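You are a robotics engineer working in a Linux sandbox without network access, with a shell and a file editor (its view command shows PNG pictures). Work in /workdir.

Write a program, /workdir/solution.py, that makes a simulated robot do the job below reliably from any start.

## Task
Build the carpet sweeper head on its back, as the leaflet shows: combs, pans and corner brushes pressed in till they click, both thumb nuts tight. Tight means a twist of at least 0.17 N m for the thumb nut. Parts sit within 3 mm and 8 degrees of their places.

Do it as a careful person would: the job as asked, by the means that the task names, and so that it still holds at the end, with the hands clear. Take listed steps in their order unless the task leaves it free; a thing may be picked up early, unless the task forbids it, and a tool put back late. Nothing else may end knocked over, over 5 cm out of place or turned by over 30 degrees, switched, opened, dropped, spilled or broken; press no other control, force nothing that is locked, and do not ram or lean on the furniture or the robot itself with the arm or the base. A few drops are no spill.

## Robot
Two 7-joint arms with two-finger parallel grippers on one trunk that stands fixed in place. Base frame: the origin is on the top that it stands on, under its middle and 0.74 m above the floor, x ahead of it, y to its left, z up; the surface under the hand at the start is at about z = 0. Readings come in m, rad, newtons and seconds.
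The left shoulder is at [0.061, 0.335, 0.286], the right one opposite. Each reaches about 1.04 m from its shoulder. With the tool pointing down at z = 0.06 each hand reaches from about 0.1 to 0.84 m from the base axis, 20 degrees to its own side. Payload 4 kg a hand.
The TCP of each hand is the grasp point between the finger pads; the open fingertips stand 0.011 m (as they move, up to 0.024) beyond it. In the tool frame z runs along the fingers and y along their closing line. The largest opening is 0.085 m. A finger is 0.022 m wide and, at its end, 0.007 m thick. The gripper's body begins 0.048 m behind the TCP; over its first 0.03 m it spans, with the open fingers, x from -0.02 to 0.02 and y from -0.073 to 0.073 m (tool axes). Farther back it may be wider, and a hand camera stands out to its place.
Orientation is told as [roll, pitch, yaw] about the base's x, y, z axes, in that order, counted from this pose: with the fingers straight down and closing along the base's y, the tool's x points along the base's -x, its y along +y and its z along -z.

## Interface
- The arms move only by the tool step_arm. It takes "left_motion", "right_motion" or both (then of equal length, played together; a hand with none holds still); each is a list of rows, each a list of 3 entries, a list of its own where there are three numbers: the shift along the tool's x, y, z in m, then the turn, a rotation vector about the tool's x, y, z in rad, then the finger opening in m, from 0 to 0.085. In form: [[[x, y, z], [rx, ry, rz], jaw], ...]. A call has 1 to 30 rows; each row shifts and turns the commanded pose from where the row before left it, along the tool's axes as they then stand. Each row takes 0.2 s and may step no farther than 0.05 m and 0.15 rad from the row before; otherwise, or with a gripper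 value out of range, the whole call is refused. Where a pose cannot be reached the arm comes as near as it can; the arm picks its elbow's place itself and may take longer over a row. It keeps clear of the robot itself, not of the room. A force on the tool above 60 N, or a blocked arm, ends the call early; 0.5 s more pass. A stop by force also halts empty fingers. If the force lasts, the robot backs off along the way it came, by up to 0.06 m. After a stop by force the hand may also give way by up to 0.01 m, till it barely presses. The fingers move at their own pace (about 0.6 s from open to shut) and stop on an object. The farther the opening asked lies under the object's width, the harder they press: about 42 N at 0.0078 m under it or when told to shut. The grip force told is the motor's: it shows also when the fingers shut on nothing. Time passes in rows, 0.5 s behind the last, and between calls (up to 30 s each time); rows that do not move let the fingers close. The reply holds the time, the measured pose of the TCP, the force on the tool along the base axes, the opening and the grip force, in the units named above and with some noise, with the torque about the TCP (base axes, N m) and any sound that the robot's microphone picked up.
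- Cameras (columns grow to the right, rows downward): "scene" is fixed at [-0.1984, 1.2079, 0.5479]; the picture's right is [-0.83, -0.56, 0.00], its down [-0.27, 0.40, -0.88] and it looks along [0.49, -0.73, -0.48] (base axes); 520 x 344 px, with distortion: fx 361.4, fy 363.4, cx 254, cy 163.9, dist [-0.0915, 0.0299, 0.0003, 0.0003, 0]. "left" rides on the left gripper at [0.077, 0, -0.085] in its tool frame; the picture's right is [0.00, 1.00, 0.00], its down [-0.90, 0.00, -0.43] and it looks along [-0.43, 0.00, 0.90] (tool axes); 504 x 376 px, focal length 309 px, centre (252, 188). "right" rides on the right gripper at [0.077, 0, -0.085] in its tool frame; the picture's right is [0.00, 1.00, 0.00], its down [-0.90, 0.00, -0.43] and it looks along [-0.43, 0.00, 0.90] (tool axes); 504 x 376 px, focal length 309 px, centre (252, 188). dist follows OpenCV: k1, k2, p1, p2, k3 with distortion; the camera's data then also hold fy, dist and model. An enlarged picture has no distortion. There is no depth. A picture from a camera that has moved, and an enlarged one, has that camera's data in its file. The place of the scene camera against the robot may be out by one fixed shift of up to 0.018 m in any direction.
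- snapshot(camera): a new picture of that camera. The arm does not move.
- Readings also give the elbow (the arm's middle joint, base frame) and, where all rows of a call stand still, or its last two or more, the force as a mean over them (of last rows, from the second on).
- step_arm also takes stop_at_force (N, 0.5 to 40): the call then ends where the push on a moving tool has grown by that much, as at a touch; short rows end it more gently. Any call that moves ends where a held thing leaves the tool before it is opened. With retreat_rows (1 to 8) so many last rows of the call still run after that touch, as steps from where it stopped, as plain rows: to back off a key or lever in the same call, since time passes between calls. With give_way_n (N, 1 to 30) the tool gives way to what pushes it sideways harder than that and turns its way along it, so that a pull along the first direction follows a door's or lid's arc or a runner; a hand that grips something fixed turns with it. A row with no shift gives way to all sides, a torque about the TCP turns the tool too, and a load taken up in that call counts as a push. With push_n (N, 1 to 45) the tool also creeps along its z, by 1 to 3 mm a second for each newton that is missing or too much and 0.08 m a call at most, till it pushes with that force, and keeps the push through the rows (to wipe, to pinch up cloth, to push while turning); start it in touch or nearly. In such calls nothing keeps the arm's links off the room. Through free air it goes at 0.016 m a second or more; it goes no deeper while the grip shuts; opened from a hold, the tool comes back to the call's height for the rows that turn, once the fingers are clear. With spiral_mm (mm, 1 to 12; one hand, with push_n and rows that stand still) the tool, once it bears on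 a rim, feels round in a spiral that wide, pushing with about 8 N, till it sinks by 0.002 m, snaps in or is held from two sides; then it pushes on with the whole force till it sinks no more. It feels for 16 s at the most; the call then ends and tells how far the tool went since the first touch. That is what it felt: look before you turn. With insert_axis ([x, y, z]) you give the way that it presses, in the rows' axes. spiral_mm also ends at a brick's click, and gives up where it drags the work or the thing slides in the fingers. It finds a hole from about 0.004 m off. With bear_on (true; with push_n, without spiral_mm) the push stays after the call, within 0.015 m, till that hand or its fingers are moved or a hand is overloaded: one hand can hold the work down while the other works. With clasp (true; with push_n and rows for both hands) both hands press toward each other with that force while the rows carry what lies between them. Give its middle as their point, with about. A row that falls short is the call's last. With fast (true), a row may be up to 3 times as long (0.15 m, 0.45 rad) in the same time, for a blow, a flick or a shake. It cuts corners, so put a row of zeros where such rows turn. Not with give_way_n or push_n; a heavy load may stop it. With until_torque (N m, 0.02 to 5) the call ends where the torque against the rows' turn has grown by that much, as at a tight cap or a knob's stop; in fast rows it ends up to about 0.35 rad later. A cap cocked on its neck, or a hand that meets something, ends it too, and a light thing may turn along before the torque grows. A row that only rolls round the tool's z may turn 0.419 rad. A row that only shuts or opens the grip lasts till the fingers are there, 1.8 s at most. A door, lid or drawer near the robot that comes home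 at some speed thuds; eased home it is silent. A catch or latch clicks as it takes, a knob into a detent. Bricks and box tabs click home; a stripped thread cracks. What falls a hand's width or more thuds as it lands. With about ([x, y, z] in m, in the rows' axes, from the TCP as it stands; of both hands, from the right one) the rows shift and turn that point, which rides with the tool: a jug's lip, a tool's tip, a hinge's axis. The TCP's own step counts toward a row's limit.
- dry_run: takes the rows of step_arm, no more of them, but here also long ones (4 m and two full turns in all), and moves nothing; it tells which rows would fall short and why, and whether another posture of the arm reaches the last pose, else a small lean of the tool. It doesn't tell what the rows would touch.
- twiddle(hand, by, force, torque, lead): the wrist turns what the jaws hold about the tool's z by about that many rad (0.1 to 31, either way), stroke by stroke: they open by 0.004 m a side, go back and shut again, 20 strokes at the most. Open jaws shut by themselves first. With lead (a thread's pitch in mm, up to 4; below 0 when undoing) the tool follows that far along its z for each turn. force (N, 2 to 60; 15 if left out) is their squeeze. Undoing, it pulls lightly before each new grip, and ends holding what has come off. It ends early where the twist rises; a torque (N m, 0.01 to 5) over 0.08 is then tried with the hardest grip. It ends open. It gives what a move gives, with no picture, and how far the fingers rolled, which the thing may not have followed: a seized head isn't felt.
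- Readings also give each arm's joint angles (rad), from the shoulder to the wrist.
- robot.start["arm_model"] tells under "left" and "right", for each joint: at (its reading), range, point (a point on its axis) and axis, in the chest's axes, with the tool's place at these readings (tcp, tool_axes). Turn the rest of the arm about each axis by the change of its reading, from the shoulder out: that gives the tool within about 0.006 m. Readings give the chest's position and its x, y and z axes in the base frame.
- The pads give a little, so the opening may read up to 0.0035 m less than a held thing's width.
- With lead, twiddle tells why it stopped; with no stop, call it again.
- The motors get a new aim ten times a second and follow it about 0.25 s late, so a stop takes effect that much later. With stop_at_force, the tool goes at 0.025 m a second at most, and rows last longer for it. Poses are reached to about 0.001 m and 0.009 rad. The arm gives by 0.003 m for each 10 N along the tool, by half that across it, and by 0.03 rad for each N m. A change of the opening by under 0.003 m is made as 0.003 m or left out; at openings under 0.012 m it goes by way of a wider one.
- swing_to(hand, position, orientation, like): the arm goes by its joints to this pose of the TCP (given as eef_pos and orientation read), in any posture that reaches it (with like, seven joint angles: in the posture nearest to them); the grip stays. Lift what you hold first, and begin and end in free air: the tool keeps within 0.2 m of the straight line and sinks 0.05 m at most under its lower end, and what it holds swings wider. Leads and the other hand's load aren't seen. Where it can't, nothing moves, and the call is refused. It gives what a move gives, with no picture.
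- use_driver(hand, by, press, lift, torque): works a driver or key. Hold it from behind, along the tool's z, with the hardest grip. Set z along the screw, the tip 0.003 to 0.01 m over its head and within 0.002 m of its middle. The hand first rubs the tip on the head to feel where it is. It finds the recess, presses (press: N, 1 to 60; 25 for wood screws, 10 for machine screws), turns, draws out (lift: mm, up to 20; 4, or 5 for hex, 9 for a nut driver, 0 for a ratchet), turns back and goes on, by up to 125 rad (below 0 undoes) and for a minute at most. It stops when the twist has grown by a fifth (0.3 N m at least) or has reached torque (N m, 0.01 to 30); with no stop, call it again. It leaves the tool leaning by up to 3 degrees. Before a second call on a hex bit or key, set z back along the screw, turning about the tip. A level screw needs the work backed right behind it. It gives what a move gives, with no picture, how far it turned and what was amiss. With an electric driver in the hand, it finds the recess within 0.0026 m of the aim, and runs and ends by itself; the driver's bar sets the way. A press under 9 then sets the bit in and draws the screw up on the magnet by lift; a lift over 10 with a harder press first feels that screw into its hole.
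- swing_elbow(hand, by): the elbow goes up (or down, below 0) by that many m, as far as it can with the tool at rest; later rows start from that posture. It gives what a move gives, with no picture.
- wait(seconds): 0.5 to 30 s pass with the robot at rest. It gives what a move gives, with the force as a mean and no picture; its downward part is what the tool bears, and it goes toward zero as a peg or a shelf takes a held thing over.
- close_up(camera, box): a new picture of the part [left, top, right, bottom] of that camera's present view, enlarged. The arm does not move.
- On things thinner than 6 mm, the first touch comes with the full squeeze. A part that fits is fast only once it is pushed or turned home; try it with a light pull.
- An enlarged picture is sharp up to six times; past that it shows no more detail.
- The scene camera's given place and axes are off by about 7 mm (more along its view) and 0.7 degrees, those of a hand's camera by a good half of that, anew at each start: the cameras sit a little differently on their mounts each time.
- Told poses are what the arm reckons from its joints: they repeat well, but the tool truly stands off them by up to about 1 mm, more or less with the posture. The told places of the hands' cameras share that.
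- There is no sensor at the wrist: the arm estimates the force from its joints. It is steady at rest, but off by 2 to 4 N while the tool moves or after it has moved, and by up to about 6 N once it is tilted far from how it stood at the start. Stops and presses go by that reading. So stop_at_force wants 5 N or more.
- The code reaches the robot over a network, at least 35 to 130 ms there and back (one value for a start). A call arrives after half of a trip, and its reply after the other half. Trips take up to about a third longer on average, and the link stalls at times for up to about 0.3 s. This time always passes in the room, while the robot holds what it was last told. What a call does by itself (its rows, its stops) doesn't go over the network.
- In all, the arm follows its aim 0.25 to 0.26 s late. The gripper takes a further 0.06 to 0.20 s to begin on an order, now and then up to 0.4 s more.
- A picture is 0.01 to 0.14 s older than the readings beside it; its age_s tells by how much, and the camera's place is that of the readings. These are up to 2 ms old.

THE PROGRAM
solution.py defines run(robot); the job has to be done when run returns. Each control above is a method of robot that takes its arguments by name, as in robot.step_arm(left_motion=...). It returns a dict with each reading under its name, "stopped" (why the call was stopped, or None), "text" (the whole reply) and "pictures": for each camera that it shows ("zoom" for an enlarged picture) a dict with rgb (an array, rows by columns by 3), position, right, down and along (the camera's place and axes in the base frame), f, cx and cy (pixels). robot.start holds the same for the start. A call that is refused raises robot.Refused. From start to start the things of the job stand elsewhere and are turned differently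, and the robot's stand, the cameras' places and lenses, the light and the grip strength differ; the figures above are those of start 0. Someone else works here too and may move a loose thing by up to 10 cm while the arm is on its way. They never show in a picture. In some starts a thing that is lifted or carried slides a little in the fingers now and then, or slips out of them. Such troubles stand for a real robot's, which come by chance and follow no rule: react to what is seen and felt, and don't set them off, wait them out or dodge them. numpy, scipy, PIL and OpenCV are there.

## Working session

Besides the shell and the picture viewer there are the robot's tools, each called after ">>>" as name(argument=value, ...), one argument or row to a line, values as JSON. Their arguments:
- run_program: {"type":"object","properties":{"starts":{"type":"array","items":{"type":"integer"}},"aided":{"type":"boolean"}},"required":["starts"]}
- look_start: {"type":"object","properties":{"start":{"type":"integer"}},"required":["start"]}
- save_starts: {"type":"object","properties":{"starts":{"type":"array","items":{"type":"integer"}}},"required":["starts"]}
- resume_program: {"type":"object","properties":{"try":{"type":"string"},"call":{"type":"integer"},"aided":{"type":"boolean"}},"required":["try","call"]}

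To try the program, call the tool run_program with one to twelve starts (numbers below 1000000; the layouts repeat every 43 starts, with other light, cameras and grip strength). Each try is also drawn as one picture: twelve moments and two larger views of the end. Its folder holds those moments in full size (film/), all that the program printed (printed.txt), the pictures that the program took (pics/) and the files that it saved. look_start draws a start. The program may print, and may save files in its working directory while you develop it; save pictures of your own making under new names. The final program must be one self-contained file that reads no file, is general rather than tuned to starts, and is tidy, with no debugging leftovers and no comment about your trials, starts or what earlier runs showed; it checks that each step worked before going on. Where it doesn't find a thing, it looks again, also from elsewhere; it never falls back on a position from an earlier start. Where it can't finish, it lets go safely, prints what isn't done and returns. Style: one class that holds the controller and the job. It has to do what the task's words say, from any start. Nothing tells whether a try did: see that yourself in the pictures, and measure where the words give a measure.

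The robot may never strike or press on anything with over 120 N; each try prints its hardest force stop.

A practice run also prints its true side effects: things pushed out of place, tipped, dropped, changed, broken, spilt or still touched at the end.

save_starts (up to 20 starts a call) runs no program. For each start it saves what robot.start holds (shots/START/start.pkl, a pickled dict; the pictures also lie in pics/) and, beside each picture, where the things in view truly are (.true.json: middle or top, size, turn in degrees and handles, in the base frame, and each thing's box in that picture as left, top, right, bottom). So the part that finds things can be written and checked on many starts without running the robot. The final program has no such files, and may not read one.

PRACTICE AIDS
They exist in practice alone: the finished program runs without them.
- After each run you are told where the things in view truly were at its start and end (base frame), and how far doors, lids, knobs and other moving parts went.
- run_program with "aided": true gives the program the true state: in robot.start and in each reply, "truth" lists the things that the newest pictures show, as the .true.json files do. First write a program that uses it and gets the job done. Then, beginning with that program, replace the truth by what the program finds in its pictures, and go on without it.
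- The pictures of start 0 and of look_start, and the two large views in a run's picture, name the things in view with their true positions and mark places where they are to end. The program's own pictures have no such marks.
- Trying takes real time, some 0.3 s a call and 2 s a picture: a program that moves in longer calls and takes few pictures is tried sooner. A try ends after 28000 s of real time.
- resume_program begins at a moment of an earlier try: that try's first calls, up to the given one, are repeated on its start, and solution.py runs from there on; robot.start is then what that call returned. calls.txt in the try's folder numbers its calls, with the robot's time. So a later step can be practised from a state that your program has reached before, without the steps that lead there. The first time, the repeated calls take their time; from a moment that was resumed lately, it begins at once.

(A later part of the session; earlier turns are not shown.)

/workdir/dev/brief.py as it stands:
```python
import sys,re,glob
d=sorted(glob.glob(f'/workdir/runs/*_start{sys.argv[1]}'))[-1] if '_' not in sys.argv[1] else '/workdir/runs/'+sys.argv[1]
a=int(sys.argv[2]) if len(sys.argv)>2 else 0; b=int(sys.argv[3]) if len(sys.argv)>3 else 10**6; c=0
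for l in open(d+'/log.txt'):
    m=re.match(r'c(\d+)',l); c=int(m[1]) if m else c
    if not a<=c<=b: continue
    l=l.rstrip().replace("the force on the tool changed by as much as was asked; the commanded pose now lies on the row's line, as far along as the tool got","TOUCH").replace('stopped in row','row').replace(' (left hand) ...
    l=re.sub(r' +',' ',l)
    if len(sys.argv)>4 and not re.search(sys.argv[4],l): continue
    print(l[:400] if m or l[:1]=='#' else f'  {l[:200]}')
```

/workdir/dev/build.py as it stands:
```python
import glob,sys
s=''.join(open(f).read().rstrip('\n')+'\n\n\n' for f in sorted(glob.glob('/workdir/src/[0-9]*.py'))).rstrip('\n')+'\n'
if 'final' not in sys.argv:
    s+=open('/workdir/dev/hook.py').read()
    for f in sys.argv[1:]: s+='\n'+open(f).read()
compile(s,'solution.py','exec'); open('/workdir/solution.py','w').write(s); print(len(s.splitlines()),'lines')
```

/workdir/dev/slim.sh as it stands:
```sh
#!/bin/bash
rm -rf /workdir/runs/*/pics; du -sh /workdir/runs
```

```bash
cd /workdir; grep -n "lower" runs/043_start118/log.txt | grep "^[0-9]*:#" | head -30; python3 dev/brief.py 043_start118 32 130 | cut -c1-170 | grep -v -E "travel n|mask|settle" | head -120
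```

```text
66:#    lower comb True [0.1 0.3 0.1]
124:#    lower comb False [ 0.2  0.5 31.2]
140:#    lower comb False [-0.  -0.4 31.6]
158:#    lower comb False [-0.4 -0.6 31. ]
173:#    lower comb False [-0.1  1.2 30.2]
191:#    lower comb False [-1.   0.2 31. ]
206:#    lower comb False [ 0.4 -0.1 32.3]
272:#    lower comb True [-0.   0.2 -0.1]
319:#    lower pan True [-0.8 -0.7 -0.4]
362:#    lower pan True [-0.5 -0.4  0.6]
406:#    lower wheel True [-0.3  0.2  0.7]
461:#    lower wheel True [0.3 0.4 0.8]
514:#    lower wheel True [0.2 0.4 0.4]
564:#    lower wheel True [-0.6  0.2  0.1]
610:#    lower roller True [ 0.   0.1 -0.3]
661:#    lower roller True [-0.3 -0.3  0.1]
708:#    lower guard True [-0.4  0.   0.6]
751:#    lower guard True [1.2 0.2 0.1]
832:#    lower nut True [-1.  -4.4  5.3]
1060:#    lower nut True [ 2.7 -1.3  3.9]
1288:#    lower brush True [-0.7 -0.5 -0.5]
1334:#    lower brush True [-0.5 -0.1 -3.4]
1380:#    lower brush True [-2.2  0.2 -3.3]
1442:#    lower brush True [-0.1  0.2  0.4]
c37 view 9 take/_lk
   fit comb q0.99 [-0.2 -0.6 -0. ] [-0. -0. -0.1]
   fit comb q0.99 [-0.3 -0.6 -0. ] [-0. -0. -0.1]
c39 t95 l take/stand_off n5 [424. 425.1 79.7] F [0.53, -1.32, -0.18] o13.2 g0
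c40 view 10 take/_lk
   fit comb q0.97 [-0.3 -0.2 0. ] [-0. -0.1 -0.1]
   fit comb q0.97 [-0.3 -0.1 0. ] [-0. -0.1 -0.1]
c41 t98 l take/grip/feel n9 [422.3 420.2 39. ] F [-0.4, -2.6, 0.2] o13.2 g0
c42 t100 l grip/shut/set_jaw n2 [423.1 419.8 39.4] F [-0.3, -2.44, 0.29] o3.2 g55
c43 view 11 take/grip/_lk
   fit comb q0.87 [-0.1 -0. -0.1] [-0. 0.2 -0. ]
   fit comb q0.94 [-0.1 -0.2 -1.2] [-0.2 0.5 -0.1]
c44 t101 l n4 [423.2 420.3 69.8] F [0.4, -1.4, -0.8] o3.2 g55
c47 view 12 insert/take_aim/_lk
   fit ? q0.94 [ 0. -0. -0.] [-0. 0.1 0. ]
   fit housing q0.92 [ 0.7 -0.4 -0.2] [-0.1 -0. 0.1]
   fit housing q0.93 [ 0.7 -0.4 -0.2] [-0.1 -0. 0.1]
c48 t108 l insert/take_aim n6 [197.4 548.1 87. ] F [-0.4, -1.4, 0.4] o3.2 g54
c49 view 13 insert/take_aim/_lk
   fit ? q0.96 [ 0. -0. -0.1] [ 0. -0. 0.]
   fit housing q0.97 [-0.1 0.1 0.5] [ 0. -0. -0.]
   fit housing q0.97 [-0.1 0. 0.3] [ 0. -0. -0.]
c51 t111 l _lw/lower/feel n8 [197.2 548.3 52.9] F [-0.2, -1.8, -0.4] o3.2 g55
c52 t113 l _lw/lower/touch_down n3 [197.4 548.4 52.9] F [-0.18, -1.68, -0.32] o3.2 g55
c53 t115 l lower/touch_down/feel n8 [197.3 548.7 45. ] F [0.0, -0.6, 1.4] o3.2 g54 row 7: TOUCH
c54 t116 l lower/touch_down/bear n4 [197.3 548.8 45. ] F [-0.35, -0.55, 1.32] o3.2 g55
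c55 t118 l lower/press/bear n4 [197.3 548.9 44.8] F [-0.6, -1.5, 12.01] o3.2 g55
c56 t119 l lower/press/bear n4 [197.3 548.9 44.7] F [-0.72, -1.84, 14.97] o3.2 g54
c57 t120 l lower/press/bear n4 [197.1 548.8 43.8] F [-0.97, -2.42, 21.09] o3.2 g55 heard: snap
c58 t122 l lower/press/bear n4 [197.1 548.8 43.8] F [-1.06, -2.67, 26.44] o3.2 g55
c59 t123 l lower/press/bear n4 [197.1 548.8 43.8] F [0.18, -0.15, 1.13] o3.2 g55
# lower comb True [0.1 0.3 0.1]
c60 t124 l let_go/release/set_jaw n2 [197. 548.7 43.7] F [0.14, -0.21, 0.71] o12.8 g0
c61 t126 l let_go/release/back_off n5 [196.6 555.4 88.3] F [0.7, -1.6, 0.7] o12.8 g0
c64 view 14 take/_lk
   fit comb q0.96 [ 0.6 0.3 -0.1] [ 0. 0. -0.1]
   fit comb q0.97 [ 0.6 0.3 -0.1] [ 0. 0. -0.1]
c66 t133 l take/stand_off n5 [439.2 616.9 67.7] F [-0.72, -0.97, -0.07] o12.4 g0
c67 view 15 take/_lk
   fit comb q0.88 [0. 0.4 0.2] [-0. -0. 0.2]
   fit comb q0.89 [-0. 0.3 0.2] [-0. -0. 0.2]
c68 t136 l take/grip/feel n9 [433.4 617.7 27.3] F [-0.8, -0.7, 0.5] o12.4 g0
c73 t142 l grip/shut/set_jaw n2 [432.8 617.6 28.1] F [0.67, -0.51, 0.08] o4.8 g57
c74 view 16 take/grip/_lk
   fit comb q0.79 [-0.5 -0.6 -0.3] [-0.1 0.3 0. ]
   fit comb q0.81 [ 0.3 -0.9 -1.6] [-0.3 0.4 0.2]
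c75 t143 l n4 [433.1 617.9 59.2] F [0.2, -1.3, -0.8] o4.8 g57
c82 view 17 hand_over/_lk
   fit comb q0.85 [-0.8 -4.1 0.6] [ 0.1 -0.4 -0.4]
   fit comb q0.94 [ 0.3 -0.4 1. ] [ 0.1 -0.2 -0. ]
c83 t167 r hand_over/stand_off n5 [217.8 -20.2 302.3] F [-0.27, 0.56, 0.83] o13.2 g0
c84 t170 r hand_over/grip/feel n9 [239.1 -2.5 272.5] F [0.2, -1.4, 0.6] o13.2 g0
c85 t171 r grip/shut/set_jaw n2 [238.9 -2.5 272.5] F [0.15, -1.31, 0.58] o3.2 g55
c86 view 18 hand_over/grip/_lk
   fit comb q0.64 [ 1.4 -0.3 0.1] [0.1 0.1 0.2]
   fit comb q0.99 [ 3.1 -0.3 4. ] [0.2 0. 0.2]
c87 t172 l hand_over/release/set_jaw n2 [264. 108. 229.2] F [0.07, -0.3, -2.13] o12.8 g0
c88 t174 l hand_over/release/back_off n5 [295.1 121. 259.5] F [0.8, -1.5, -2.4] o12.8 g0
c89 t175 l hand_over/back_off n3 [336.6 139.2 298.5] F [0.3, -2.3, -2.6] o12.8 g0
c95 view 19 insert/take_aim/_lk
   fit ? q0.82 [-0.1 0. 0.2] [0.1 0.1 0.1]
   fit housing q0.92 [-0.6 0.1 -0.5] [-0. -0. -0.1]
   fit housing q0.92 [-0.6 0.1 -0.5] [-0. -0. -0.1]
c96 t195 r insert/take_aim n8 [291.6 510.6 90.6] F [-0.1, -1.1, 0.0] o3.2 g55
c97 view 20 insert/take_aim/_lk
   fit ? q0.77 [-0. 0. 0.6] [ 0.2 0.4 -0. ]
   fit housing q0.91 [-0.1 0.1 0.7] [ 0. 0.1 -0. ]
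   fit housing q0.88 [-0.1 0.4 0.3] [ 0. 0. -0.]
c100 t198 r _lw/lower/feel n8 [291.8 512. 78.9] F [0.8, -0.2, 1.0] o3.2 g55 row 6: TOUCH
# lower comb False [ 0.2 0.5 31.2]
c103 view 21 insert/take_aim/_lk
   fit ? q0.84 [ 0. 0. -0.4] [ 0.1 -0.4 0.1]
   fit housing q0.90 [-0.7 -0. -0.6] [-0. -0. -0.1]
   fit housing q0.90 [-0.7 -0. -0.6] [-0. -0. -0.1]
c104 t204 r insert/take_aim n8 [291.9 512. 90.2] F [2.0, -1.0, 0.8] o3.2 g55
c105 view 22 insert/take_aim/_lk
   fit ? q0.78 [0. 0. 0.3] [ 0.1 0.2 -0. ]
   fit housing q0.91 [-0.3 0.3 0.8] [ 0.1 0. -0.1]
   fit housing q0.91 [-0.2 0.6 0.3] [ 0. 0. -0.1]
c109 t209 r _lw/lower/feel n8 [291.5 511.2 79.2] F [0.9, -1.3, 2.0] o3.2 g55 row 6: TOUCH
# lower comb False [-0. -0.4 31.6]
c112 view 23 insert/take_aim/_lk
   fit ? q0.85 [ 0. 0. -0.] [ 0.1 -0.3 0. ]
   fit housing q0.93 [-0.7 0.1 -0.5] [ 0. -0. -0.1]
   fit housing q0.93 [-0.7 0.1 -0.5] [ 0. -0. -0.1]
c113 t215 r insert/take_aim n8 [291.5 511.8 91.3] F [0.2, 0.8, 0.3] o3.2 g55
c114 view 24 insert/take_aim/_lk
   fit ? q0.82 [0.1 0. 0.3] [ 0.1 0.2 -0. ]
   fit housing q0.91 [-0.2 -0.1 0.9] [ 0.1 0. -0. ]
   fit housing q0.89 [-0.1 0.3 0.3] [0. 0. 0.]
c120 t222 r _lw/lower/feel n8 [290.9 512.5 79. ] F [1.8, -0.6, 1.8] o3.2 g54 row 6: TOUCH
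# lower comb False [-0.4 -0.6 31. ]
c123 view 25 insert/take_aim/_lk
   fit ? q0.87 [ 0. 0. -0.1] [ 0. -0.2 0. ]
   fit housing q0.92 [-0.5 0. -0.5] [-0. -0. -0.1]
   fit housing q0.91 [-0.5 0. -0.5] [-0. -0. -0.1]
c124 t227 r insert/take_aim n8 [291.7 511.3 90.8] F [1.2, 0.1, 1.3] o3.2 g54
c125 view 26 insert/take_aim/_lk
   fit ? q0.79 [0.1 0. 0.5] [ 0.1 0.3 -0. ]
   fit housing q0.92 [-0.4 0.3 0.8] [ 0.1 0. -0.1]
   fit housing q0.90 [-0.4 0.7 0.3] [ 0. 0. -0.]
c128 t231 r _lw/lower/feel n8 [291.4 511.2 78.5] F [1.7, 0.3, 0.3] o3.2 g55 row 7: TOUCH
# lower comb False [-0.1 1.2 30.2]
```

```bash
cd /workdir; python3 dev/lint.py; python3 dev/build.py dev/x_log.py; rm -rf /tmp/src_045; cp -r src /tmp/src_045; rm -rf runs/043_start96/pics runs/044*/pics
```

```text
unused arg taking_cost housing
['# ---------------------------------------------------------------- poses', '# ---------------------------------------------------------------- solids', '# ---------------------------------------------------------------- the kit', '# ---------------------------------------------------------------- pictures', '# ---------------------------------------------------------------- finding things', '# ---------------------------------------------------------------- reach', '# ---------------------------------------------------------------- clearance', '# ---------------------------------------------------------------- grasps', '# ---------------------------------------------------------------- the job', '# ------------------------------------------------------------ moving', '# ------------------------------------------------------------ what is where', '# ------------------------------------------------------------ seeing', '# ------------------------------------------------------------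 handling parts', '# ------------------------------------------------------------ seating parts', '# ------------------------------------------------------------ the job']
2225 lines
```

>>> run_program(
  starts=[139,163,140,145,166,167,136,137,142,150,159,161],
  aided=true,
)

```text
start 139: the program ran to its end; ended at 1734 s after 1009 calls; force stops 0; side effects: none; picture: runs/045_start139/film.png
truly, at the start (base frame, m): sweeper housing middle [0.289, 0.167, 0.03], turned 94.0 degrees; brush roller middle [0.203, 0.46, 0.028], turned -105.0 degrees; wheel guard middle [0.526, -0.333, 0.004], turned -82.0 degrees; brush roller middle [0.272, 0.441, 0.028], turned -105.0 degrees; wheel guard middle [0.323, -0.132, 0.004], turned -179.0 degrees; sweeper wheel middle [0.25, -0.053, 0.03], turned -96.0 degrees; sweeper wheel middle [0.244, -0.105, 0.03], turned -96.0 degrees; sweeper wheel middle [0.239, -0.157, 0.03], turned -96.0 degrees; sweeper wheel middle [0.232, -0.208, 0.03], turned -96.0 degrees; brush comb middle [0.449, 0.245, 0.019], turned -79.0 degrees; dust pan middle [0.365, 0.502, 0.02], turned -88.0 degrees; thumb nut middle [0.138, 0.049, 0.005], turned -115.0 degrees; brush comb middle [0.43, 0.031, 0.019], turned -93.0 degrees; dust pan middle [0.511, 0.57, 0.02], turned -14.0 degrees; corner brush middle [0.48, -0.214, 0.01], turned 19.0 degrees; corner brush middle [0.129, -0.226, 0.01], turned 13.0 degrees
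truly, at the end (base frame, m): sweeper housing middle [0.283, 0.163, 0.03], turned 94.0 degrees; brush roller middle [0.305, 0.165, 0.04], turned 94.0 degrees; wheel guard middle [0.276, 0.263, 0.048], turned -86.0 degrees; brush roller middle [0.26, 0.162, 0.04], turned 94.0 degrees; wheel guard middle [0.29, 0.063, 0.048], turned -86.0 degrees; sweeper wheel middle [0.223, 0.259, 0.04], turned -86.0 degrees; sweeper wheel middle [0.327, 0.267, 0.04], turned -85.0 degrees; sweeper wheel middle [0.342, 0.067, 0.04], turned -85.0 degrees; sweeper wheel middle [0.238, 0.059, 0.04], turned -86.0 degrees; brush comb middle [0.329, 0.167, 0.023], turned -86.0 degrees; dust pan middle [0.207, 0.158, 0.024], turned -86.0 degrees; thumb nut middle [0.29, 0.063, 0.057], turned 25.0 degrees; brush comb middle [0.236, 0.16, 0.023], turned -86.0 degrees; dust pan middle [0.358, 0.169, 0.024], turned -86.0 degrees; thumb nut middle [0.275, 0.263, 0.057], turned -143.0 degrees; corner brush middle [0.193, 0.292, 0.054], turned -132.0 degrees
# The sweeper head is built.
 real 3441

start 163: the program ran to its end; ended at 2588 s after 1415 calls; force stops 0; side effects: none; picture: runs/045_start163/film.png
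truly, at the start (base frame, m): sweeper housing middle [0.183, 0.604, 0.03], turned 1.0 degrees; brush roller middle [0.297, 0.831, 0.028], turned -95.0 degrees; wheel guard middle [0.357, 0.296, 0.004], turned -95.0 degrees; brush roller middle [0.368, 0.824, 0.028], turned -95.0 degrees; wheel guard middle [0.541, 0.078, 0.004], turned -49.0 degrees; sweeper wheel middle [0.176, 0.328, 0.03], turned -78.0 degrees; sweeper wheel middle [0.187, 0.277, 0.03], turned -78.0 degrees; sweeper wheel middle [0.198, 0.226, 0.03], turned -78.0 degrees; sweeper wheel middle [0.208, 0.175, 0.03], turned -78.0 degrees; brush comb middle [0.408, 0.541, 0.005], turned -117.0 degrees; dust pan middle [0.131, 0.84, 0.02], turned -98.0 degrees; brush comb middle [0.353, 0.401, 0.005], turned -176.0 degrees; dust pan middle [0.492, 0.944, 0.02], turned -119.0 degrees; thumb nut middle [0.408, 0.204, 0.005], turned -97.0 degrees; corner brush middle [0.35, 0.209, 0.01], turned 108.0 degrees; corner brush middle [0.153, 0.408, 0.01], turned 91.0 degrees
truly, at the end (base frame, m): sweeper housing middle [0.18, 0.593, 0.03], turned 1.0 degrees; brush roller middle [0.18, 0.615, 0.04], turned -179.0 degrees; wheel guard middle [0.08, 0.591, 0.048], turned 1.0 degrees; brush roller middle [0.18, 0.57, 0.04], turned -179.0 degrees; wheel guard middle [0.28, 0.595, 0.048], turned 0.0 degrees; sweeper wheel middle [0.081, 0.539, 0.04], turned 1.0 degrees; sweeper wheel middle [0.08, 0.643, 0.04], turned 1.0 degrees; sweeper wheel middle [0.279, 0.647, 0.04], turned 1.0 degrees; sweeper wheel middle [0.28, 0.543, 0.04], turned 1.0 degrees; brush comb middle [0.179, 0.64, 0.023], turned -179.0 degrees; dust pan middle [0.179, 0.669, 0.024], turned -179.0 degrees; thumb nut middle [0.08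, 0.591, 0.057], turned 30.0 degrees; brush comb middle [0.181, 0.546, 0.023], turned 1.0 degrees; dust pan middle [0.181, 0.517, 0.024], turned -179.0 degrees; thumb nut middle [0.28, 0.595, 0.057], turned 96.0 degrees; corner brush middle [0.044, 0.671, 0.054], turned 114.0 degrees
# Trouble: the nut slipped out of the left hand.
# FOUND nut v107-110 table zrow [0. 0. 1.] ([1.0, 0.0, 0.0], 0.005, 180)
# Trouble: the nut spins freely, as it does when upside down.
# Trouble: the nut slipped out of the left hand.
# FOUND nut v148-151 table zrow [0. 0. 1.] ([1.0, -0.0, 0.0], 0.005, 0)
# The sweeper head is built.
 real 5206

start 140: the program ran to its end; ended at 1692 s after 988 calls; force stops 0; side effects: none; picture: runs/045_start140/film.png
truly, at the start (base frame, m): sweeper housing middle [0.268, 0.147, 0.03], turned -83.0 degrees; brush roller middle [0.189, 0.467, 0.028], turned -70.0 degrees; wheel guard middle [0.371, -0.09, 0.004], turned -93.0 degrees; brush roller middle [0.257, 0.492, 0.028], turned -70.0 degrees; wheel guard middle [0.41, -0.143, 0.004], turned -88.0 degrees; sweeper wheel middle [0.241, -0.062, 0.03], turned -90.0 degrees; sweeper wheel middle [0.241, -0.114, 0.03], turned -90.0 degrees; sweeper wheel middle [0.241, -0.166, 0.03], turned -90.0 degrees; sweeper wheel middle [0.24, -0.218, 0.03], turned -90.0 degrees; brush comb middle [0.46, 0.277, 0.005], turned 72.0 degrees; dust pan middle [0.401, 0.469, 0.02], turned -88.0 degrees; thumb nut middle [0.144, -0.09, 0.005], turned -117.0 degrees; brush comb middle [0.429, 0.037, 0.005], turned -95.0 degrees; dust pan middle [0.551, 0.517, 0.02], turned 87.0 degrees; thumb nut middle [0.528, -0.102, 0.005], turned -39.0 degrees; corner brush middle [0.324, -0.202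, 0.01], turned 149.0 degrees
truly, at the end (base frame, m): sweeper housing middle [0.266, 0.146, 0.03], turned -81.0 degrees; brush roller middle [0.288, 0.15, 0.04], turned 99.0 degrees; wheel guard middle [0.25, 0.245, 0.048], turned -81.0 degrees; brush roller middle [0.244, 0.142, 0.04], turned 99.0 degrees; wheel guard middle [0.283, 0.048, 0.048], turned -81.0 degrees; sweeper wheel middle [0.199, 0.236, 0.04], turned -80.0 degrees; sweeper wheel middle [0.3, 0.253, 0.04], turned -80.0 degrees; sweeper wheel middle [0.231, 0.038, 0.04], turned -81.0 degrees; sweeper wheel middle [0.334, 0.055, 0.04], turned -81.0 degrees; brush comb middle [0.312, 0.153, 0.023], turned 99.0 degrees; dust pan middle [0.191, 0.133, 0.024], turned -81.0 degrees; thumb nut middle [0.282, 0.047, 0.057], turned 11.0 degrees; brush comb middle [0.22, 0.138, 0.023], turned 100.0 degrees; dust pan middle [0.341, 0.158, 0.024], turned 99.0 degrees; thumb nut middle [0.25, 0.244, 0.057], turned 28.0 degrees; corner brush middle [0.367, 0.026, 0.054], turned -152.0 degrees
# The sweeper head is built.
 real 3468

start 145: the program ran to its end; ended at 1588 s after 912 calls; force stops 0; side effects: none; picture: runs/045_start145/film.png
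truly, at the start (base frame, m): sweeper housing middle [0.297, 0.142, 0.03], turned 99.0 degrees; brush roller middle [0.176, 0.483, 0.028], turned -107.0 degrees; wheel guard middle [0.39, -0.085, 0.004], turned -90.0 degrees; wheel guard middle [0.329, -0.201, 0.004], turned 176.0 degrees; sweeper wheel middle [0.213, -0.074, 0.03], turned -106.0 degrees; sweeper wheel middle [0.199, -0.124, 0.03], turned -106.0 degrees; sweeper wheel middle [0.185, -0.174, 0.03], turned -106.0 degrees; sweeper wheel middle [0.17, -0.224, 0.03], turned -106.0 degrees; brush comb middle [0.461, 0.266, 0.019], turned -91.0 degrees; dust pan middle [0.375, 0.417, 0.02], turned -93.0 degrees; thumb nut middle [0.307, -0.334, 0.005], turned -67.0 degrees; brush comb middle [0.459, 0.073, 0.019], turned -89.0 degrees; dust pan middle [0.49, 0.457, 0.02], turned 107.0 degrees; thumb nut middle [0.437, -0.25, 0.005], turned -63.0 degrees; corner brush middle [0.456, -0.149, 0.01], turned -17.0 degrees; corner brush middle [0.618, -0.136, 0.01], turned -140.0 degrees
truly, at the end (base frame, m): sweeper housing middle [0.283, 0.135, 0.03], turned 105.0 degrees; brush roller middle [0.305, 0.141, 0.04], turned 105.0 degrees; wheel guard middle [0.257, 0.232, 0.048], turned -75.0 degrees; brush roller middle [0.261, 0.13, 0.04], turned 105.0 degrees; wheel guard middle [0.31, 0.039, 0.048], turned -75.0 degrees; sweeper wheel middle [0.207, 0.218, 0.04], turned -74.0 degrees; sweeper wheel middle [0.36, 0.053, 0.04], turned -75.0 degrees; sweeper wheel middle [0.26, 0.025, 0.04], turned -75.0 degrees; sweeper wheel middle [0.307, 0.245, 0.04], turned -75.0 degrees; brush comb middle [0.328, 0.148, 0.023], turned -75.0 degrees; dust pan middle [0.21, 0.116, 0.024], turned -75.0 degrees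; thumb nut middle [0.309, 0.039, 0.057], turned -10.0 degrees; brush comb middle [0.238, 0.123, 0.023], turned -75.0 degrees; dust pan middle [0.356, 0.155, 0.024], turned 105.0 degrees; thumb nut middle [0.257, 0.232, 0.057], turned 140.0 degrees; corner brush middle [0.396, 0.026, 0.054], turned 17.0 degrees
# The sweeper head is built.
 real 3254

start 166: the program ran to its end; ended at 1662 s after 973 calls; force stops 0; side effects: none; picture: runs/045_start166/film.png
truly, at the start (base frame, m): sweeper housing middle [0.266, 0.103, 0.03], turned -93.0 degrees; brush roller middle [0.173, 0.443, 0.028], turned -97.0 degrees; wheel guard middle [0.34, -0.135, 0.004], turned -90.0 degrees; wheel guard middle [0.377, -0.195, 0.004], turned -96.0 degrees; sweeper wheel middle [0.212, -0.129, 0.03], turned -98.0 degrees; sweeper wheel middle [0.205, -0.18, 0.03], turned -98.0 degrees; sweeper wheel middle [0.198, -0.232, 0.03], turned -98.0 degrees; sweeper wheel middle [0.189, -0.283, 0.03], turned -98.0 degrees; thumb nut middle [0.463, -0.133, 0.005], turned -151.0 degrees; brush comb middle [0.401, 0.009, 0.019], turned -87.0 degrees; dust pan middle [0.523, 0.468, 0.02], turned 15.0 degrees; thumb nut middle [0.336, -0.383, 0.005], turned 54.0 degrees; corner brush middle [0.493, -0.38, 0.01], turned -22.0 degrees; corner brush middle [0.36, -0.307, 0.01], turned -105.0 degrees; corner brush middle [0.301, -0.289, 0.01], turned -143.0 degrees; corner brush middle [0.417, -0.346, 0.01], turned -160.0 degrees
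truly, at the end (base frame, m): sweeper housing middle [0.263, 0.095, 0.03], turned -95.0 degrees; brush roller middle [0.285, 0.092, 0.04], turned 85.0 degrees; wheel guard middle [0.254, -0.005, 0.048], turned -95.0 degrees; brush roller middle [0.24, 0.097, 0.04], turned 85.0 degrees; wheel guard middle [0.272, 0.194, 0.048], turned -95.0 degrees; sweeper wheel middle [0.202, 0.0, 0.04], turned -95.0 degrees; sweeper wheel middle [0.306, -0.009, 0.04], turned -95.0 degrees; sweeper wheel middle [0.323, 0.19, 0.04], turned -95.0 degrees; brush comb middle [0.31, 0.091, 0.023], turned 85.0 degrees; dust pan middle [0.187, 0.101, 0.024], turned -95.0 degrees; brush comb middle [0.216, 0.099, 0.023], turned -95.0 degrees; dust pan middle [0.338, 0.088, 0.024], turned -95.0 degrees; thumb nut middle [0.254, -0.005, 0.057], turned 114.0 degrees; corner brush middle [0.354, 0.222, 0.054], turned 4.0 degrees; corner brush middle [0.331, -0.047, 0.054], turned -116.0 degrees; soap pump middle [0.295, 0.724, 0.062], turned -90.0 degrees
# The sweeper head is built.
 real 3250

start 167: the program ran to its end; ended at 1672 s after 972 calls; force stops 0; side effects: none; picture: runs/045_start167/film.png
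truly, at the start (base frame, m): sweeper housing middle [0.196, 0.55, 0.03], turned 25.0 degrees; brush roller middle [0.137, 0.833, 0.028], turned -89.0 degrees; wheel guard middle [0.34, 0.293, 0.004], turned -7.0 degrees; brush roller middle [0.209, 0.834, 0.028], turned -89.0 degrees; wheel guard middle [0.555, 0.268, 0.004], turned -89.0 degrees; sweeper wheel middle [0.216, 0.311, 0.03], turned -81.0 degrees; sweeper wheel middle [0.225, 0.26, 0.03], turned -81.0 degrees; sweeper wheel middle [0.233, 0.209, 0.03], turned -81.0 degrees; sweeper wheel middle [0.24, 0.157, 0.03], turned -81.0 degrees; brush comb middle [0.443, 0.643, 0.019], turned -106.0 degrees; dust pan middle [0.372, 0.9, 0.02], turned -65.0 degrees; thumb nut middle [0.146, 0.273, 0.005], turned -58.0 degrees; brush comb middle [0.424, 0.396, 0.019], turned -96.0 degrees; dust pan middle [0.495, 0.859, 0.02], turned -95.0 degrees; thumb nut middle [0.251, 0.03, 0.005], turned -8.0 degrees; corner brush middle [0.463, 0.102, 0.01], turned -10.0 degrees
truly, at the end (base frame, m): sweeper housing middle [0.197, 0.548, 0.03], turned 26.0 degrees; brush roller middle [0.207, 0.528, 0.04], turned -155.0 degrees; wheel guard middle [0.107, 0.505, 0.048], turned -155.0 degrees; brush roller middle [0.187, 0.569, 0.04], turned -155.0 degrees; wheel guard middle [0.287, 0.591, 0.048], turned 26.0 degrees; sweeper wheel middle [0.128, 0.459, 0.04], turned 26.0 degrees; sweeper wheel middle [0.31, 0.545, 0.04], turned 26.0 degrees; sweeper wheel middle [0.084, 0.552, 0.04], turned 26.0 degrees; sweeper wheel middle [0.265, 0.639, 0.04], turned 26.0 degrees; brush comb middle [0.176, 0.591, 0.023], turned -154.0 degrees; dust pan middle [0.164, 0.617, 0.024], turned 26.0 degrees; thumb nut middle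 [0.287, 0.591, 0.057], turned -41.0 degrees; brush comb middle [0.217, 0.506, 0.023], turned -154.0 degrees; dust pan middle [0.229, 0.48, 0.024], turned -155.0 degrees; thumb nut middle [0.106, 0.505, 0.057], turned -95.0 degrees; corner brush middle [0.284, 0.679, 0.054], turned 146.0 degrees
# The sweeper head is built.
 real 3260

start 136: the program ran to its end; ended at 2362 s after 1232 calls; force stops 0; side effects: none; picture: runs/045_start136/film.png
truly, at the start (base frame, m): sweeper housing middle [0.265, 0.274, 0.03], turned 87.0 degrees; brush roller middle [0.146, 0.556, 0.028], turned -75.0 degrees; wheel guard middle [0.449, -0.004, 0.004], turned -99.0 degrees; brush roller middle [0.216, 0.575, 0.028], turned -75.0 degrees; wheel guard middle [0.325, -0.076, 0.004], turned -177.0 degrees; sweeper wheel middle [0.229, 0.038, 0.03], turned -86.0 degrees; sweeper wheel middle [0.233, -0.013, 0.03], turned -86.0 degrees; sweeper wheel middle [0.236, -0.065, 0.03], turned -86.0 degrees; sweeper wheel middle [0.239, -0.117, 0.03], turned -86.0 degrees; brush comb middle [0.44, 0.426, 0.005], turned 73.0 degrees; dust pan middle [0.343, 0.639, 0.02], turned 92.0 degrees; thumb nut middle [0.55, -0.127, 0.005], turned -35.0 degrees; brush comb middle [0.407, 0.172, 0.019], turned -86.0 degrees; dust pan middle [0.554, 0.631, 0.02], turned -96.0 degrees; corner brush middle [0.435, -0.094, 0.01], turned -155.0 degrees; corner brush middle [0.445, -0.167, 0.01], turned -24.0 degrees
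truly, at the end (base frame, m): sweeper housing middle [0.29, 0.276, 0.03], turned 89.0 degrees; brush roller middle [0.313, 0.276, 0.04], turned 88.0 degrees; wheel guard middle [0.288, 0.177, 0.048], turned -91.0 degrees; brush roller middle [0.268, 0.277, 0.04], turned 89.0 degrees; wheel guard middle [0.293, 0.376, 0.048], turned -91.0 degrees; sweeper wheel middle [0.236, 0.178, 0.04], turned -92.0 degrees; sweeper wheel middle [0.34, 0.175, 0.04], turned -91.0 degrees; sweeper wheel middle [0.241, 0.378, 0.04], turned -91.0 degrees; sweeper wheel middle [0.345, 0.375, 0.04], turned -92.0 degrees; brush comb middle [0.243, 0.278, 0.023], turned 89.0 degrees; dust pan middle [0.215, 0.278, 0.024], turned 89.0 degrees; thumb nut middle [0.293, 0.376, 0.057], turned 152.0 degrees; brush comb middle [0.337, 0.275, 0.023], turned -91.0 degrees; dust pan middle [0.366, 0.275, 0.024], turned -91.0 degrees; corner brush middle [0.083, 0.083, 0.01], turned -154.0 degrees; corner brush middle [0.435, -0.094, 0.01], turned -155.0 degrees
# Trouble: the nut was not found.
# NOTFOUND nut v216-228 table zrow [0. 0. 1.] ([93.0, -11.0, 0.0], 0.005, 0)
# Trouble: the nut was not found.
# NOTFOUND nut v230-242 table zrow [0. 0. 1.] ([93.0, -11.0, 0.0], 0.005, 0)
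# Trouble: the nut was not found.
# Not done: 1 x nut, 4 x brush.
 real 3220

start 137: the program ran to its end; ended at 1705 s after 967 calls; force stops 0; side effects: none; picture: runs/045_start137/film.png
truly, at the start (base frame, m): sweeper housing middle [0.277, 0.269, 0.03], turned -84.0 degrees; brush roller middle [0.15, 0.557, 0.028], turned -71.0 degrees; wheel guard middle [0.405, 0.018, 0.004], turned -90.0 degrees; brush roller middle [0.218, 0.58, 0.028], turned -71.0 degrees; wheel guard middle [0.585, -0.114, 0.004], turned 160.0 degrees; sweeper wheel middle [0.258, 0.038, 0.03], turned -94.0 degrees; sweeper wheel middle [0.255, -0.013, 0.03], turned -94.0 degrees; sweeper wheel middle [0.251, -0.065, 0.03], turned -94.0 degrees; sweeper wheel middle [0.247, -0.117, 0.03], turned -94.0 degrees; brush comb middle [0.477, 0.352, 0.019], turned -101.0 degrees; dust pan middle [0.356, 0.594, 0.02], turned -78.0 degrees; thumb nut middle [0.436, -0.046, 0.005], turned 48.0 degrees; brush comb middle [0.446, 0.145, 0.005], turned 84.0 degrees; dust pan middle [0.554, 0.628, 0.02], turned 56.0 degrees; corner brush middle [0.39, -0.121, 0.01], turned -15.0 degrees; corner brush middle [0.502, -0.247, 0.01], turned 168.0 degrees
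truly, at the end (base frame, m): sweeper housing middle [0.28, 0.269, 0.03], turned -84.0 degrees; brush roller middle [0.302, 0.271, 0.04], turned 96.0 degrees; wheel guard middle [0.269, 0.367, 0.048], turned -85.0 degrees; brush roller middle [0.257, 0.266, 0.04], turned 95.0 degrees; wheel guard middle [0.289, 0.169, 0.048], turned -85.0 degrees; sweeper wheel middle [0.341, 0.174, 0.04], turned -84.0 degrees; sweeper wheel middle [0.238, 0.164, 0.04], turned -84.0 degrees; sweeper wheel middle [0.218, 0.363, 0.04], turned -85.0 degrees; sweeper wheel middle [0.322, 0.373, 0.04], turned -85.0 degrees; brush comb middle [0.326, 0.273, 0.023], turned 96.0 degrees; dust pan middle [0.204, 0.261, 0.024], turned -84.0 degrees; thumb nut middle [0.27, 0.368, 0.058], turned -5.0 degrees; brush comb middle [0.233, 0.264, 0.023], turned -84.0 degrees; dust pan middle [0.355, 0.276, 0.024], turned 96.0 degrees; thumb nut middle [0.289, 0.169, 0.057], turned -109.0 degrees; corner brush middle [0.373, 0.142, 0.054], turned 2.0 degrees
# The sweeper head is built.
 real 3334

start 142: the program ran to its end; ended at 1590 s after 941 calls; force stops 0; side effects: none; picture: runs/045_start142/film.png
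truly, at the start (base frame, m): sweeper housing middle [0.231, 0.555, 0.03], turned 82.0 degrees; wheel guard middle [0.386, 0.312, 0.004], turned -93.0 degrees; brush roller middle [0.286, 0.838, 0.028], turned -98.0 degrees; wheel guard middle [0.561, 0.22, 0.004], turned 152.0 degrees; sweeper wheel middle [0.25, 0.322, 0.03], turned -97.0 degrees; sweeper wheel middle [0.244, 0.27, 0.03], turned -97.0 degrees; sweeper wheel middle [0.238, 0.218, 0.03], turned -97.0 degrees; sweeper wheel middle [0.231, 0.167, 0.03], turned -97.0 degrees; brush comb middle [0.406, 0.626, 0.019], turned -77.0 degrees; dust pan middle [0.387, 0.836, 0.02], turned -90.0 degrees; thumb nut middle [0.387, 0.229, 0.005], turned 62.0 degrees; brush comb middle [0.457, 0.433, 0.005], turned 88.0 degrees; dust pan middle [0.517, 0.898, 0.02], turned 36.0 degrees; thumb nut middle [0.392, 0.009, 0.005], turned -36.0 degrees; corner brush middle [0.146, 0.232, 0.01], turned -145.0 degrees; corner brush middle [0.058, 0.136, 0.01], turned 141.0 degrees
truly, at the end (base frame, m): sweeper housing middle [0.233, 0.555, 0.03], turned 82.0 degrees; brush roller middle [0.211, 0.559, 0.04], turned -98.0 degrees; wheel guard middle [0.246, 0.654, 0.048], turned -99.0 degrees; brush roller middle [0.255, 0.553, 0.04], turned -98.0 degrees; wheel guard middle [0.219, 0.456, 0.048], turned -98.0 degrees; sweeper wheel middle [0.167, 0.464, 0.04], turned -98.0 degrees; sweeper wheel middle [0.27, 0.449, 0.04], turned -98.0 degrees; sweeper wheel middle [0.195, 0.662, 0.04], turned -98.0 degrees; sweeper wheel middle [0.298, 0.647, 0.04], turned -98.0 degrees; brush comb middle [0.186, 0.562, 0.023], turned -98.0 degrees; dust pan middle [0.308, 0.545, 0.024], turned -98.0 degrees; thumb nut middle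 [0.218, 0.456, 0.057], turned -96.0 degrees; brush comb middle [0.279, 0.549, 0.023], turned -98.0 degrees; dust pan middle [0.158, 0.566, 0.024], turned 82.0 degrees; thumb nut middle [0.247, 0.654, 0.058], turned -132.0 degrees; corner brush middle [0.134, 0.433, 0.054], turned -31.0 degrees
# The sweeper head is built.
 real 3173

start 150: the program ran to its end; ended at 1815 s after 1029 calls; force stops 0; side effects: none; picture: runs/045_start150/film.png
truly, at the start (base frame, m): sweeper housing middle [0.265, 0.269, 0.03], turned -97.0 degrees; brush roller middle [0.168, 0.556, 0.028], turned -91.0 degrees; wheel guard middle [0.376, 0.034, 0.004], turned 72.0 degrees; brush roller middle [0.24, 0.555, 0.028], turned -91.0 degrees; wheel guard middle [0.36, -0.056, 0.004], turned -100.0 degrees; sweeper wheel middle [0.186, -0.058, 0.03], turned -60.0 degrees; sweeper wheel middle [0.211, -0.104, 0.03], turned -60.0 degrees; brush comb middle [0.445, 0.265, 0.005], turned 80.0 degrees; thumb nut middle [0.43, 0.119, 0.005], turned 93.0 degrees; brush comb middle [0.611, -0.088, 0.005], turned 89.0 degrees; dust pan middle [0.526, 0.585, 0.02], turned -112.0 degrees; thumb nut middle [0.33, -0.157, 0.005], turned 103.0 degrees; corner brush middle [0.409, -0.278, 0.01], turned 153.0 degrees; corner brush middle [0.284, -0.142, 0.01], turned -12.0 degrees; corner brush middle [0.546, -0.17, 0.01], turned 13.0 degrees; corner brush middle [0.21, -0.242, 0.01], turned 4.0 degrees
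truly, at the end (base frame, m): sweeper housing middle [0.278, 0.265, 0.03], turned -97.0 degrees; brush roller middle [0.256, 0.268, 0.04], turned 83.0 degrees; wheel guard middle [0.267, 0.166, 0.048], turned 83.0 degrees; brush roller middle [0.301, 0.262, 0.04], turned 83.0 degrees; wheel guard middle [0.291, 0.364, 0.048], turned -97.0 degrees; sweeper wheel middle [0.238, 0.37, 0.04], turned -97.0 degrees; sweeper wheel middle [0.318, 0.159, 0.04], turned -97.0 degrees; sweeper wheel middle [0.215, 0.172, 0.04], turned -97.0 degrees; sweeper wheel middle [0.342, 0.358, 0.04], turned 83.0 degrees; brush comb middle [0.232, 0.27, 0.023], turned 83.0 degrees; dust pan middle [0.354, 0.256, 0.024], turned -97.0 degrees; thumb nut middle [0.267, 0.165, 0.057], turned 112.0 degrees; brush comb middle [0.325, 0.259, 0.023], turned 83.0 degrees; dust pan middle [0.203, 0.274, 0.024], turned 83.0 degrees; thumb nut middle [0.29, 0.364, 0.057], turned -124.0 degrees; corner brush middle [0.183, 0.14, 0.054], turned -165.0 degrees
# Trouble: the roller can't be gripped that way.
# The sweeper head is built.
 real 3488

start 159: the program ran to its end; ended at 1776 s after 975 calls; force stops 0; side effects: none; picture: runs/045_start159/film.png
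truly, at the start (base frame, m): sweeper housing middle [0.273, 0.263, 0.03], turned -94.0 degrees; brush roller middle [0.204, 0.564, 0.028], turned -76.0 degrees; wheel guard middle [0.355, 0.006, 0.004], turned -24.0 degrees; brush roller middle [0.274, 0.582, 0.028], turned -76.0 degrees; wheel guard middle [0.095, -0.184, 0.004], turned 71.0 degrees; sweeper wheel middle [0.138, -0.003, 0.03], turned -99.0 degrees; sweeper wheel middle [0.13, -0.054, 0.03], turned -99.0 degrees; sweeper wheel middle [0.121, -0.106, 0.03], turned -99.0 degrees; brush comb middle [0.436, 0.354, 0.019], turned -97.0 degrees; dust pan middle [0.379, 0.579, 0.02], turned -78.0 degrees; thumb nut middle [0.529, -0.279, 0.005], turned -153.0 degrees; brush comb middle [0.465, 0.145, 0.019], turned -90.0 degrees; dust pan middle [0.503, 0.594, 0.02], turned 113.0 degrees; thumb nut middle [0.515, -0.008, 0.005], turned 179.0 degrees; corner brush middle [0.427, -0.247, 0.01], turned 173.0 degrees; corner brush middle [0.588, -0.131, 0.01], turned 114.0 degrees
truly, at the end (base frame, m): sweeper housing middle [0.286, 0.26, 0.03], turned -93.0 degrees; brush roller middle [0.309, 0.259, 0.04], turned 87.0 degrees; wheel guard middle [0.282, 0.16, 0.048], turned -93.0 degrees; brush roller middle [0.264, 0.261, 0.04], turned 87.0 degrees; wheel guard middle [0.291, 0.36, 0.048], turned -93.0 degrees; sweeper wheel middle [0.334, 0.158, 0.04], turned -93.0 degrees; sweeper wheel middle [0.24, 0.363, 0.04], turned -93.0 degrees; sweeper wheel middle [0.23, 0.162, 0.04], turned -93.0 degrees; sweeper wheel middle [0.343, 0.357, 0.04], turned -93.0 degrees; brush comb middle [0.239, 0.262, 0.023], turned -93.0 degrees; dust pan middle [0.211, 0.264, 0.024], turned -93.0 degrees; thumb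 nut middle [0.281, 0.16, 0.057], turned -71.0 degrees; brush comb middle [0.333, 0.258, 0.023], turned -93.0 degrees; dust pan middle [0.362, 0.256, 0.024], turned 87.0 degrees; thumb nut middle [0.291, 0.36, 0.057], turned -57.0 degrees; corner brush middle [0.373, 0.391, 0.054], turned 36.0 degrees
# The sweeper head is built.
 real 3607

start 161: the program ran to its end; ended at 1667 s after 993 calls; force stops 0; side effects: none; picture: runs/045_start161/film.png
truly, at the start (base frame, m): sweeper housing middle [0.244, 0.547, 0.03], turned -89.0 degrees; brush roller middle [0.217, 0.818, 0.028], turned -78.0 degrees; wheel guard middle [0.196, 0.068, 0.004], turned -116.0 degrees; brush roller middle [0.288, 0.833, 0.028], turned -78.0 degrees; wheel guard middle [0.508, 0.255, 0.004], turned 90.0 degrees; sweeper wheel middle [0.23, 0.333, 0.03], turned -81.0 degrees; sweeper wheel middle [0.238, 0.282, 0.03], turned -81.0 degrees; sweeper wheel middle [0.246, 0.231, 0.03], turned -81.0 degrees; sweeper wheel middle [0.253, 0.179, 0.03], turned -81.0 degrees; brush comb middle [0.455, 0.699, 0.005], turned 84.0 degrees; dust pan middle [0.368, 0.852, 0.02], turned -90.0 degrees; thumb nut middle [0.556, 0.135, 0.005], turned 102.0 degrees; brush comb middle [0.422, 0.418, 0.019], turned -106.0 degrees; dust pan middle [0.533, 0.863, 0.02], turned -6.0 degrees; thumb nut middle [0.381, 0.137, 0.005], turned 167.0 degrees; corner brush middle [0.572, 0.2, 0.01], turned -93.0 degrees
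truly, at the end (base frame, m): sweeper housing middle [0.263, 0.554, 0.03], turned -89.0 degrees; brush roller middle [0.285, 0.554, 0.04], turned -90.0 degrees; wheel guard middle [0.263, 0.454, 0.048], turned -89.0 degrees; brush roller middle [0.24, 0.553, 0.04], turned -89.0 degrees; wheel guard middle [0.261, 0.655, 0.048], turned 90.0 degrees; sweeper wheel middle [0.212, 0.453, 0.04], turned -89.0 degrees; sweeper wheel middle [0.316, 0.454, 0.04], turned -89.0 degrees; sweeper wheel middle [0.314, 0.655, 0.04], turned -89.0 degrees; sweeper wheel middle [0.21, 0.654, 0.04], turned -89.0 degrees; brush comb middle [0.31, 0.554, 0.023], turned 91.0 degrees; dust pan middle [0.338, 0.555, 0.024], turned -89.0 degrees; thumb nut middle [0.262, 0.654, 0.057], turned -49.0 degrees; brush comb middle [0.216, 0.553, 0.023], turned -89.0 degrees; dust pan middle [0.187, 0.553, 0.024], turned 91.0 degrees; thumb nut middle [0.264, 0.454, 0.057], turned 15.0 degrees; corner brush middle [0.341, 0.69, 0.054], turned 52.0 degrees
# Trouble: the right hand has no clear way.
# Trouble: the left arm can't be unfolded.
# The sweeper head is built.
 real 3294
```

```bash
cd /workdir; bash dev/slim.sh; rm -rf runs/043_start{96,106,119} runs/044*; python3 dev/trs.py 045 | cut -c1-220 | head -70; grep -n -E "^# |view" runs/045_start136/log.txt | sed -n '95,190p' | grep -v "examine" | cut -c1-150
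```

```text
2.9G	/workdir/runs
== 045_start136
 ok ok ok ok ok ok ok ok ok miss2.9 ok ok ok ok | v110 c652 nut is not in its place NOTF[v112-124 table 1.00 e93 z5] | v124 c713 nut was not found NOTF[v126-141 table 1.00 e93 z5]+ NOTF[v143-155 table 1.00 e93 z5]+++++++
== 045_start137
 ok ok ok ok ok ok ok ok ok ok ok ok ok miss8.2 ok ok ok ok ok
== 045_start139
 ok ok ok ok ok ok ok ok ok ok ok ok ok ok ok ok ok ok
== 045_start140
 ok ok ok ok ok ok ok ok ok ok ok ok ok ok ok ok ok ok
== 045_start142
 ok ok ok ok ok ok ok ok ok ok ok ok ok ok ok ok ok ok
== 045_start145
 ok ok ok ok ok ok ok ok ok ok ok ok ok ok ok ok ok ok
== 045_start150
 ok ok ok ok ok ok ok ok | v57 c366 roller can't be gripped that way ok ok ok ok ok ok ok ok ok ok
== 045_start159
 ok ok ok ok ok ok ok ok ok ok ok ok ok ok ok ok ok ok
== 045_start161
 ok ok ok ok ok ok ok ok ok ok ok ok ok ok ok ok ok | v149 c946 right hand has no clear way | v152 c966 left arm can't be unfolded ok
== 045_start163
 ok ok ok | v36 c236 pan slipped out of left hand F[v38-41 table 1.00 e1 z20] ok ok ok ok ok ok ok ok ok | v97 c537 nut slipped out of left hand F[v99-102 table 1.00 e1 z5]+ F[v107-110 table 1.00 e1 z5] ok | v137 c796 nu
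== 045_start166
 ok ok ok ok ok ok ok ok ok ok ok ok ok ok ok ok ok ok
== 045_start167
 ok ok ok ok ok ok ok ok ok ok ok ok ok ok ok ok ok ok
711:c456 view 82 drag/take/_lk
718:c459 view 83 take/grip/_lk
725:c465 view 84 check_housing/look_at/_lk
734:c472 view 85 take/_lk
740:c475 view 86 take/_lk
750:c481 view 87 take/grip/_lk
756:c486 view 88 insert/take_aim/_lk
764:c488 view 89 insert/take_aim/_lk
774:#    lower nut True [-3.6 -0.   5.3]
780:c501 view 90 tighten/turn_back/_lk
789:c509 view 91 tighten/turn_back/_lk
798:c517 view 92 tighten/turn_back/_lk
807:c525 view 93 tighten/turn_back/_lk
816:c533 view 94 tighten/turn_back/_lk
825:c541 view 95 tighten/turn_back/_lk
834:c549 view 96 tighten/turn_back/_lk
843:c557 view 97 tighten/turn_back/_lk
852:c565 view 98 tighten/turn_back/_lk
861:c573 view 99 tighten/turn_back/_lk
870:c581 view 100 tighten/turn_back/_lk
879:c589 view 101 tighten/turn_back/_lk
888:c597 view 102 tighten/turn_back/_lk
897:c605 view 103 tighten/turn_back/_lk
906:c613 view 104 tighten/turn_back/_lk
915:c621 view 105 tighten/turn_back/_lk
924:c629 view 106 tighten/turn_back/_lk
933:c637 view 107 tighten/turn_back/_lk
943:c646 view 108 tighten/confirm/_lk
950:c649 view 109 take/_lk
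956:c652 view 110 take/_lk
961:# Trouble: the nut is not in its place.
964:c656 view 111 check_housing/look_at/_lk
970:c659 view 112 sweep/look_at/_lk
972:c662 view 113 find_again/sweep/_lk
977:c669 view 114 find_again/sweep/_lk
982:c676 view 115 find_again/sweep/_lk
986:c682 view 116 find_again/sweep/_lk
988:c685 view 117 find_again/sweep/_lk
992:c691 view 118 find_again/sweep/_lk
995:c696 view 119 find_again/sweep/_lk
997:c699 view 120 find_again/sweep/_lk
999:c702 view 121 find_again/sweep/_lk
1001:c705 view 122 find_again/sweep/_lk
1003:c708 view 123 find_again/sweep/_lk
1006:c713 view 124 find_again/sweep/_lk
1007:# NOTFOUND nut v112-124 table zrow [0. 0. 1.] ([93.0, -11.0, 0.0], 0.005, 0)
1008:# Trouble: the nut was not found.
1012:c718 view 125 check_housing/look_at/_lk
1018:c721 view 126 sweep/look_at/_lk
1027:#    EXAM nut views 127 [228. -25.  25.] -> [229. -29.   5.] q-0.10
1029:c733 view 130 find_again/sweep/_lk
1034:c740 view 131 find_again/sweep/_lk
1039:c747 view 132 find_again/sweep/_lk
1043:c753 view 133 find_again/sweep/_lk
1045:c756 view 134 find_again/sweep/_lk
1049:c762 view 135 find_again/sweep/_lk
1052:c767 view 136 find_again/sweep/_lk
1054:c770 view 137 find_again/sweep/_lk
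1056:c773 view 138 find_again/sweep/_lk
1058:c776 view 139 find_again/sweep/_lk
1060:c779 view 140 find_again/sweep/_lk
1063:c784 view 141 find_again/sweep/_lk
1064:# NOTFOUND nut v126-141 table zrow [0. 0. 1.] ([93.0, -11.0, 0.0], 0.005, 0)
1065:# Trouble: the nut was not found.
1069:c789 view 142 check_housing/look_at/_lk
1075:c792 view 143 sweep/look_at/_lk
1077:c795 view 144 find_again/sweep/_lk
1082:c802 view 145 find_again/sweep/_lk
1087:c809 view 146 find_again/sweep/_lk
1091:c815 view 147 find_again/sweep/_lk
1093:c818 view 148 find_again/sweep/_lk
1097:c824 view 149 find_again/sweep/_lk
1100:c829 view 150 find_again/sweep/_lk
1102:c832 view 151 find_again/sweep/_lk
1104:c835 view 152 find_again/sweep/_lk
1106:c838 view 153 find_again/sweep/_lk
1108:c841 view 154 find_again/sweep/_lk
1111:c846 view 155 find_again/sweep/_lk
1112:# NOTFOUND nut v143-155 table zrow [0. 0. 1.] ([93.0, -11.0, 0.0], 0.005, 0)
1113:# Trouble: the nut was not found.
1117:c851 view 156 check_housing/look_at/_lk
1123:c854 view 157 sweep/look_at/_lk
1132:#    EXAM nut views 158 [228. -24.  25.] -> [228. -20.   5.] q-0.04
1134:c866 view 161 find_again/sweep/_lk
1139:c873 view 162 find_again/sweep/_lk
1144:c880 view 163 find_again/sweep/_lk
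1148:c886 view 164 find_again/sweep/_lk
1150:c889 view 165 find_again/sweep/_lk
1154:c895 view 166 find_again/sweep/_lk
1157:c900 view 167 find_again/sweep/_lk
```

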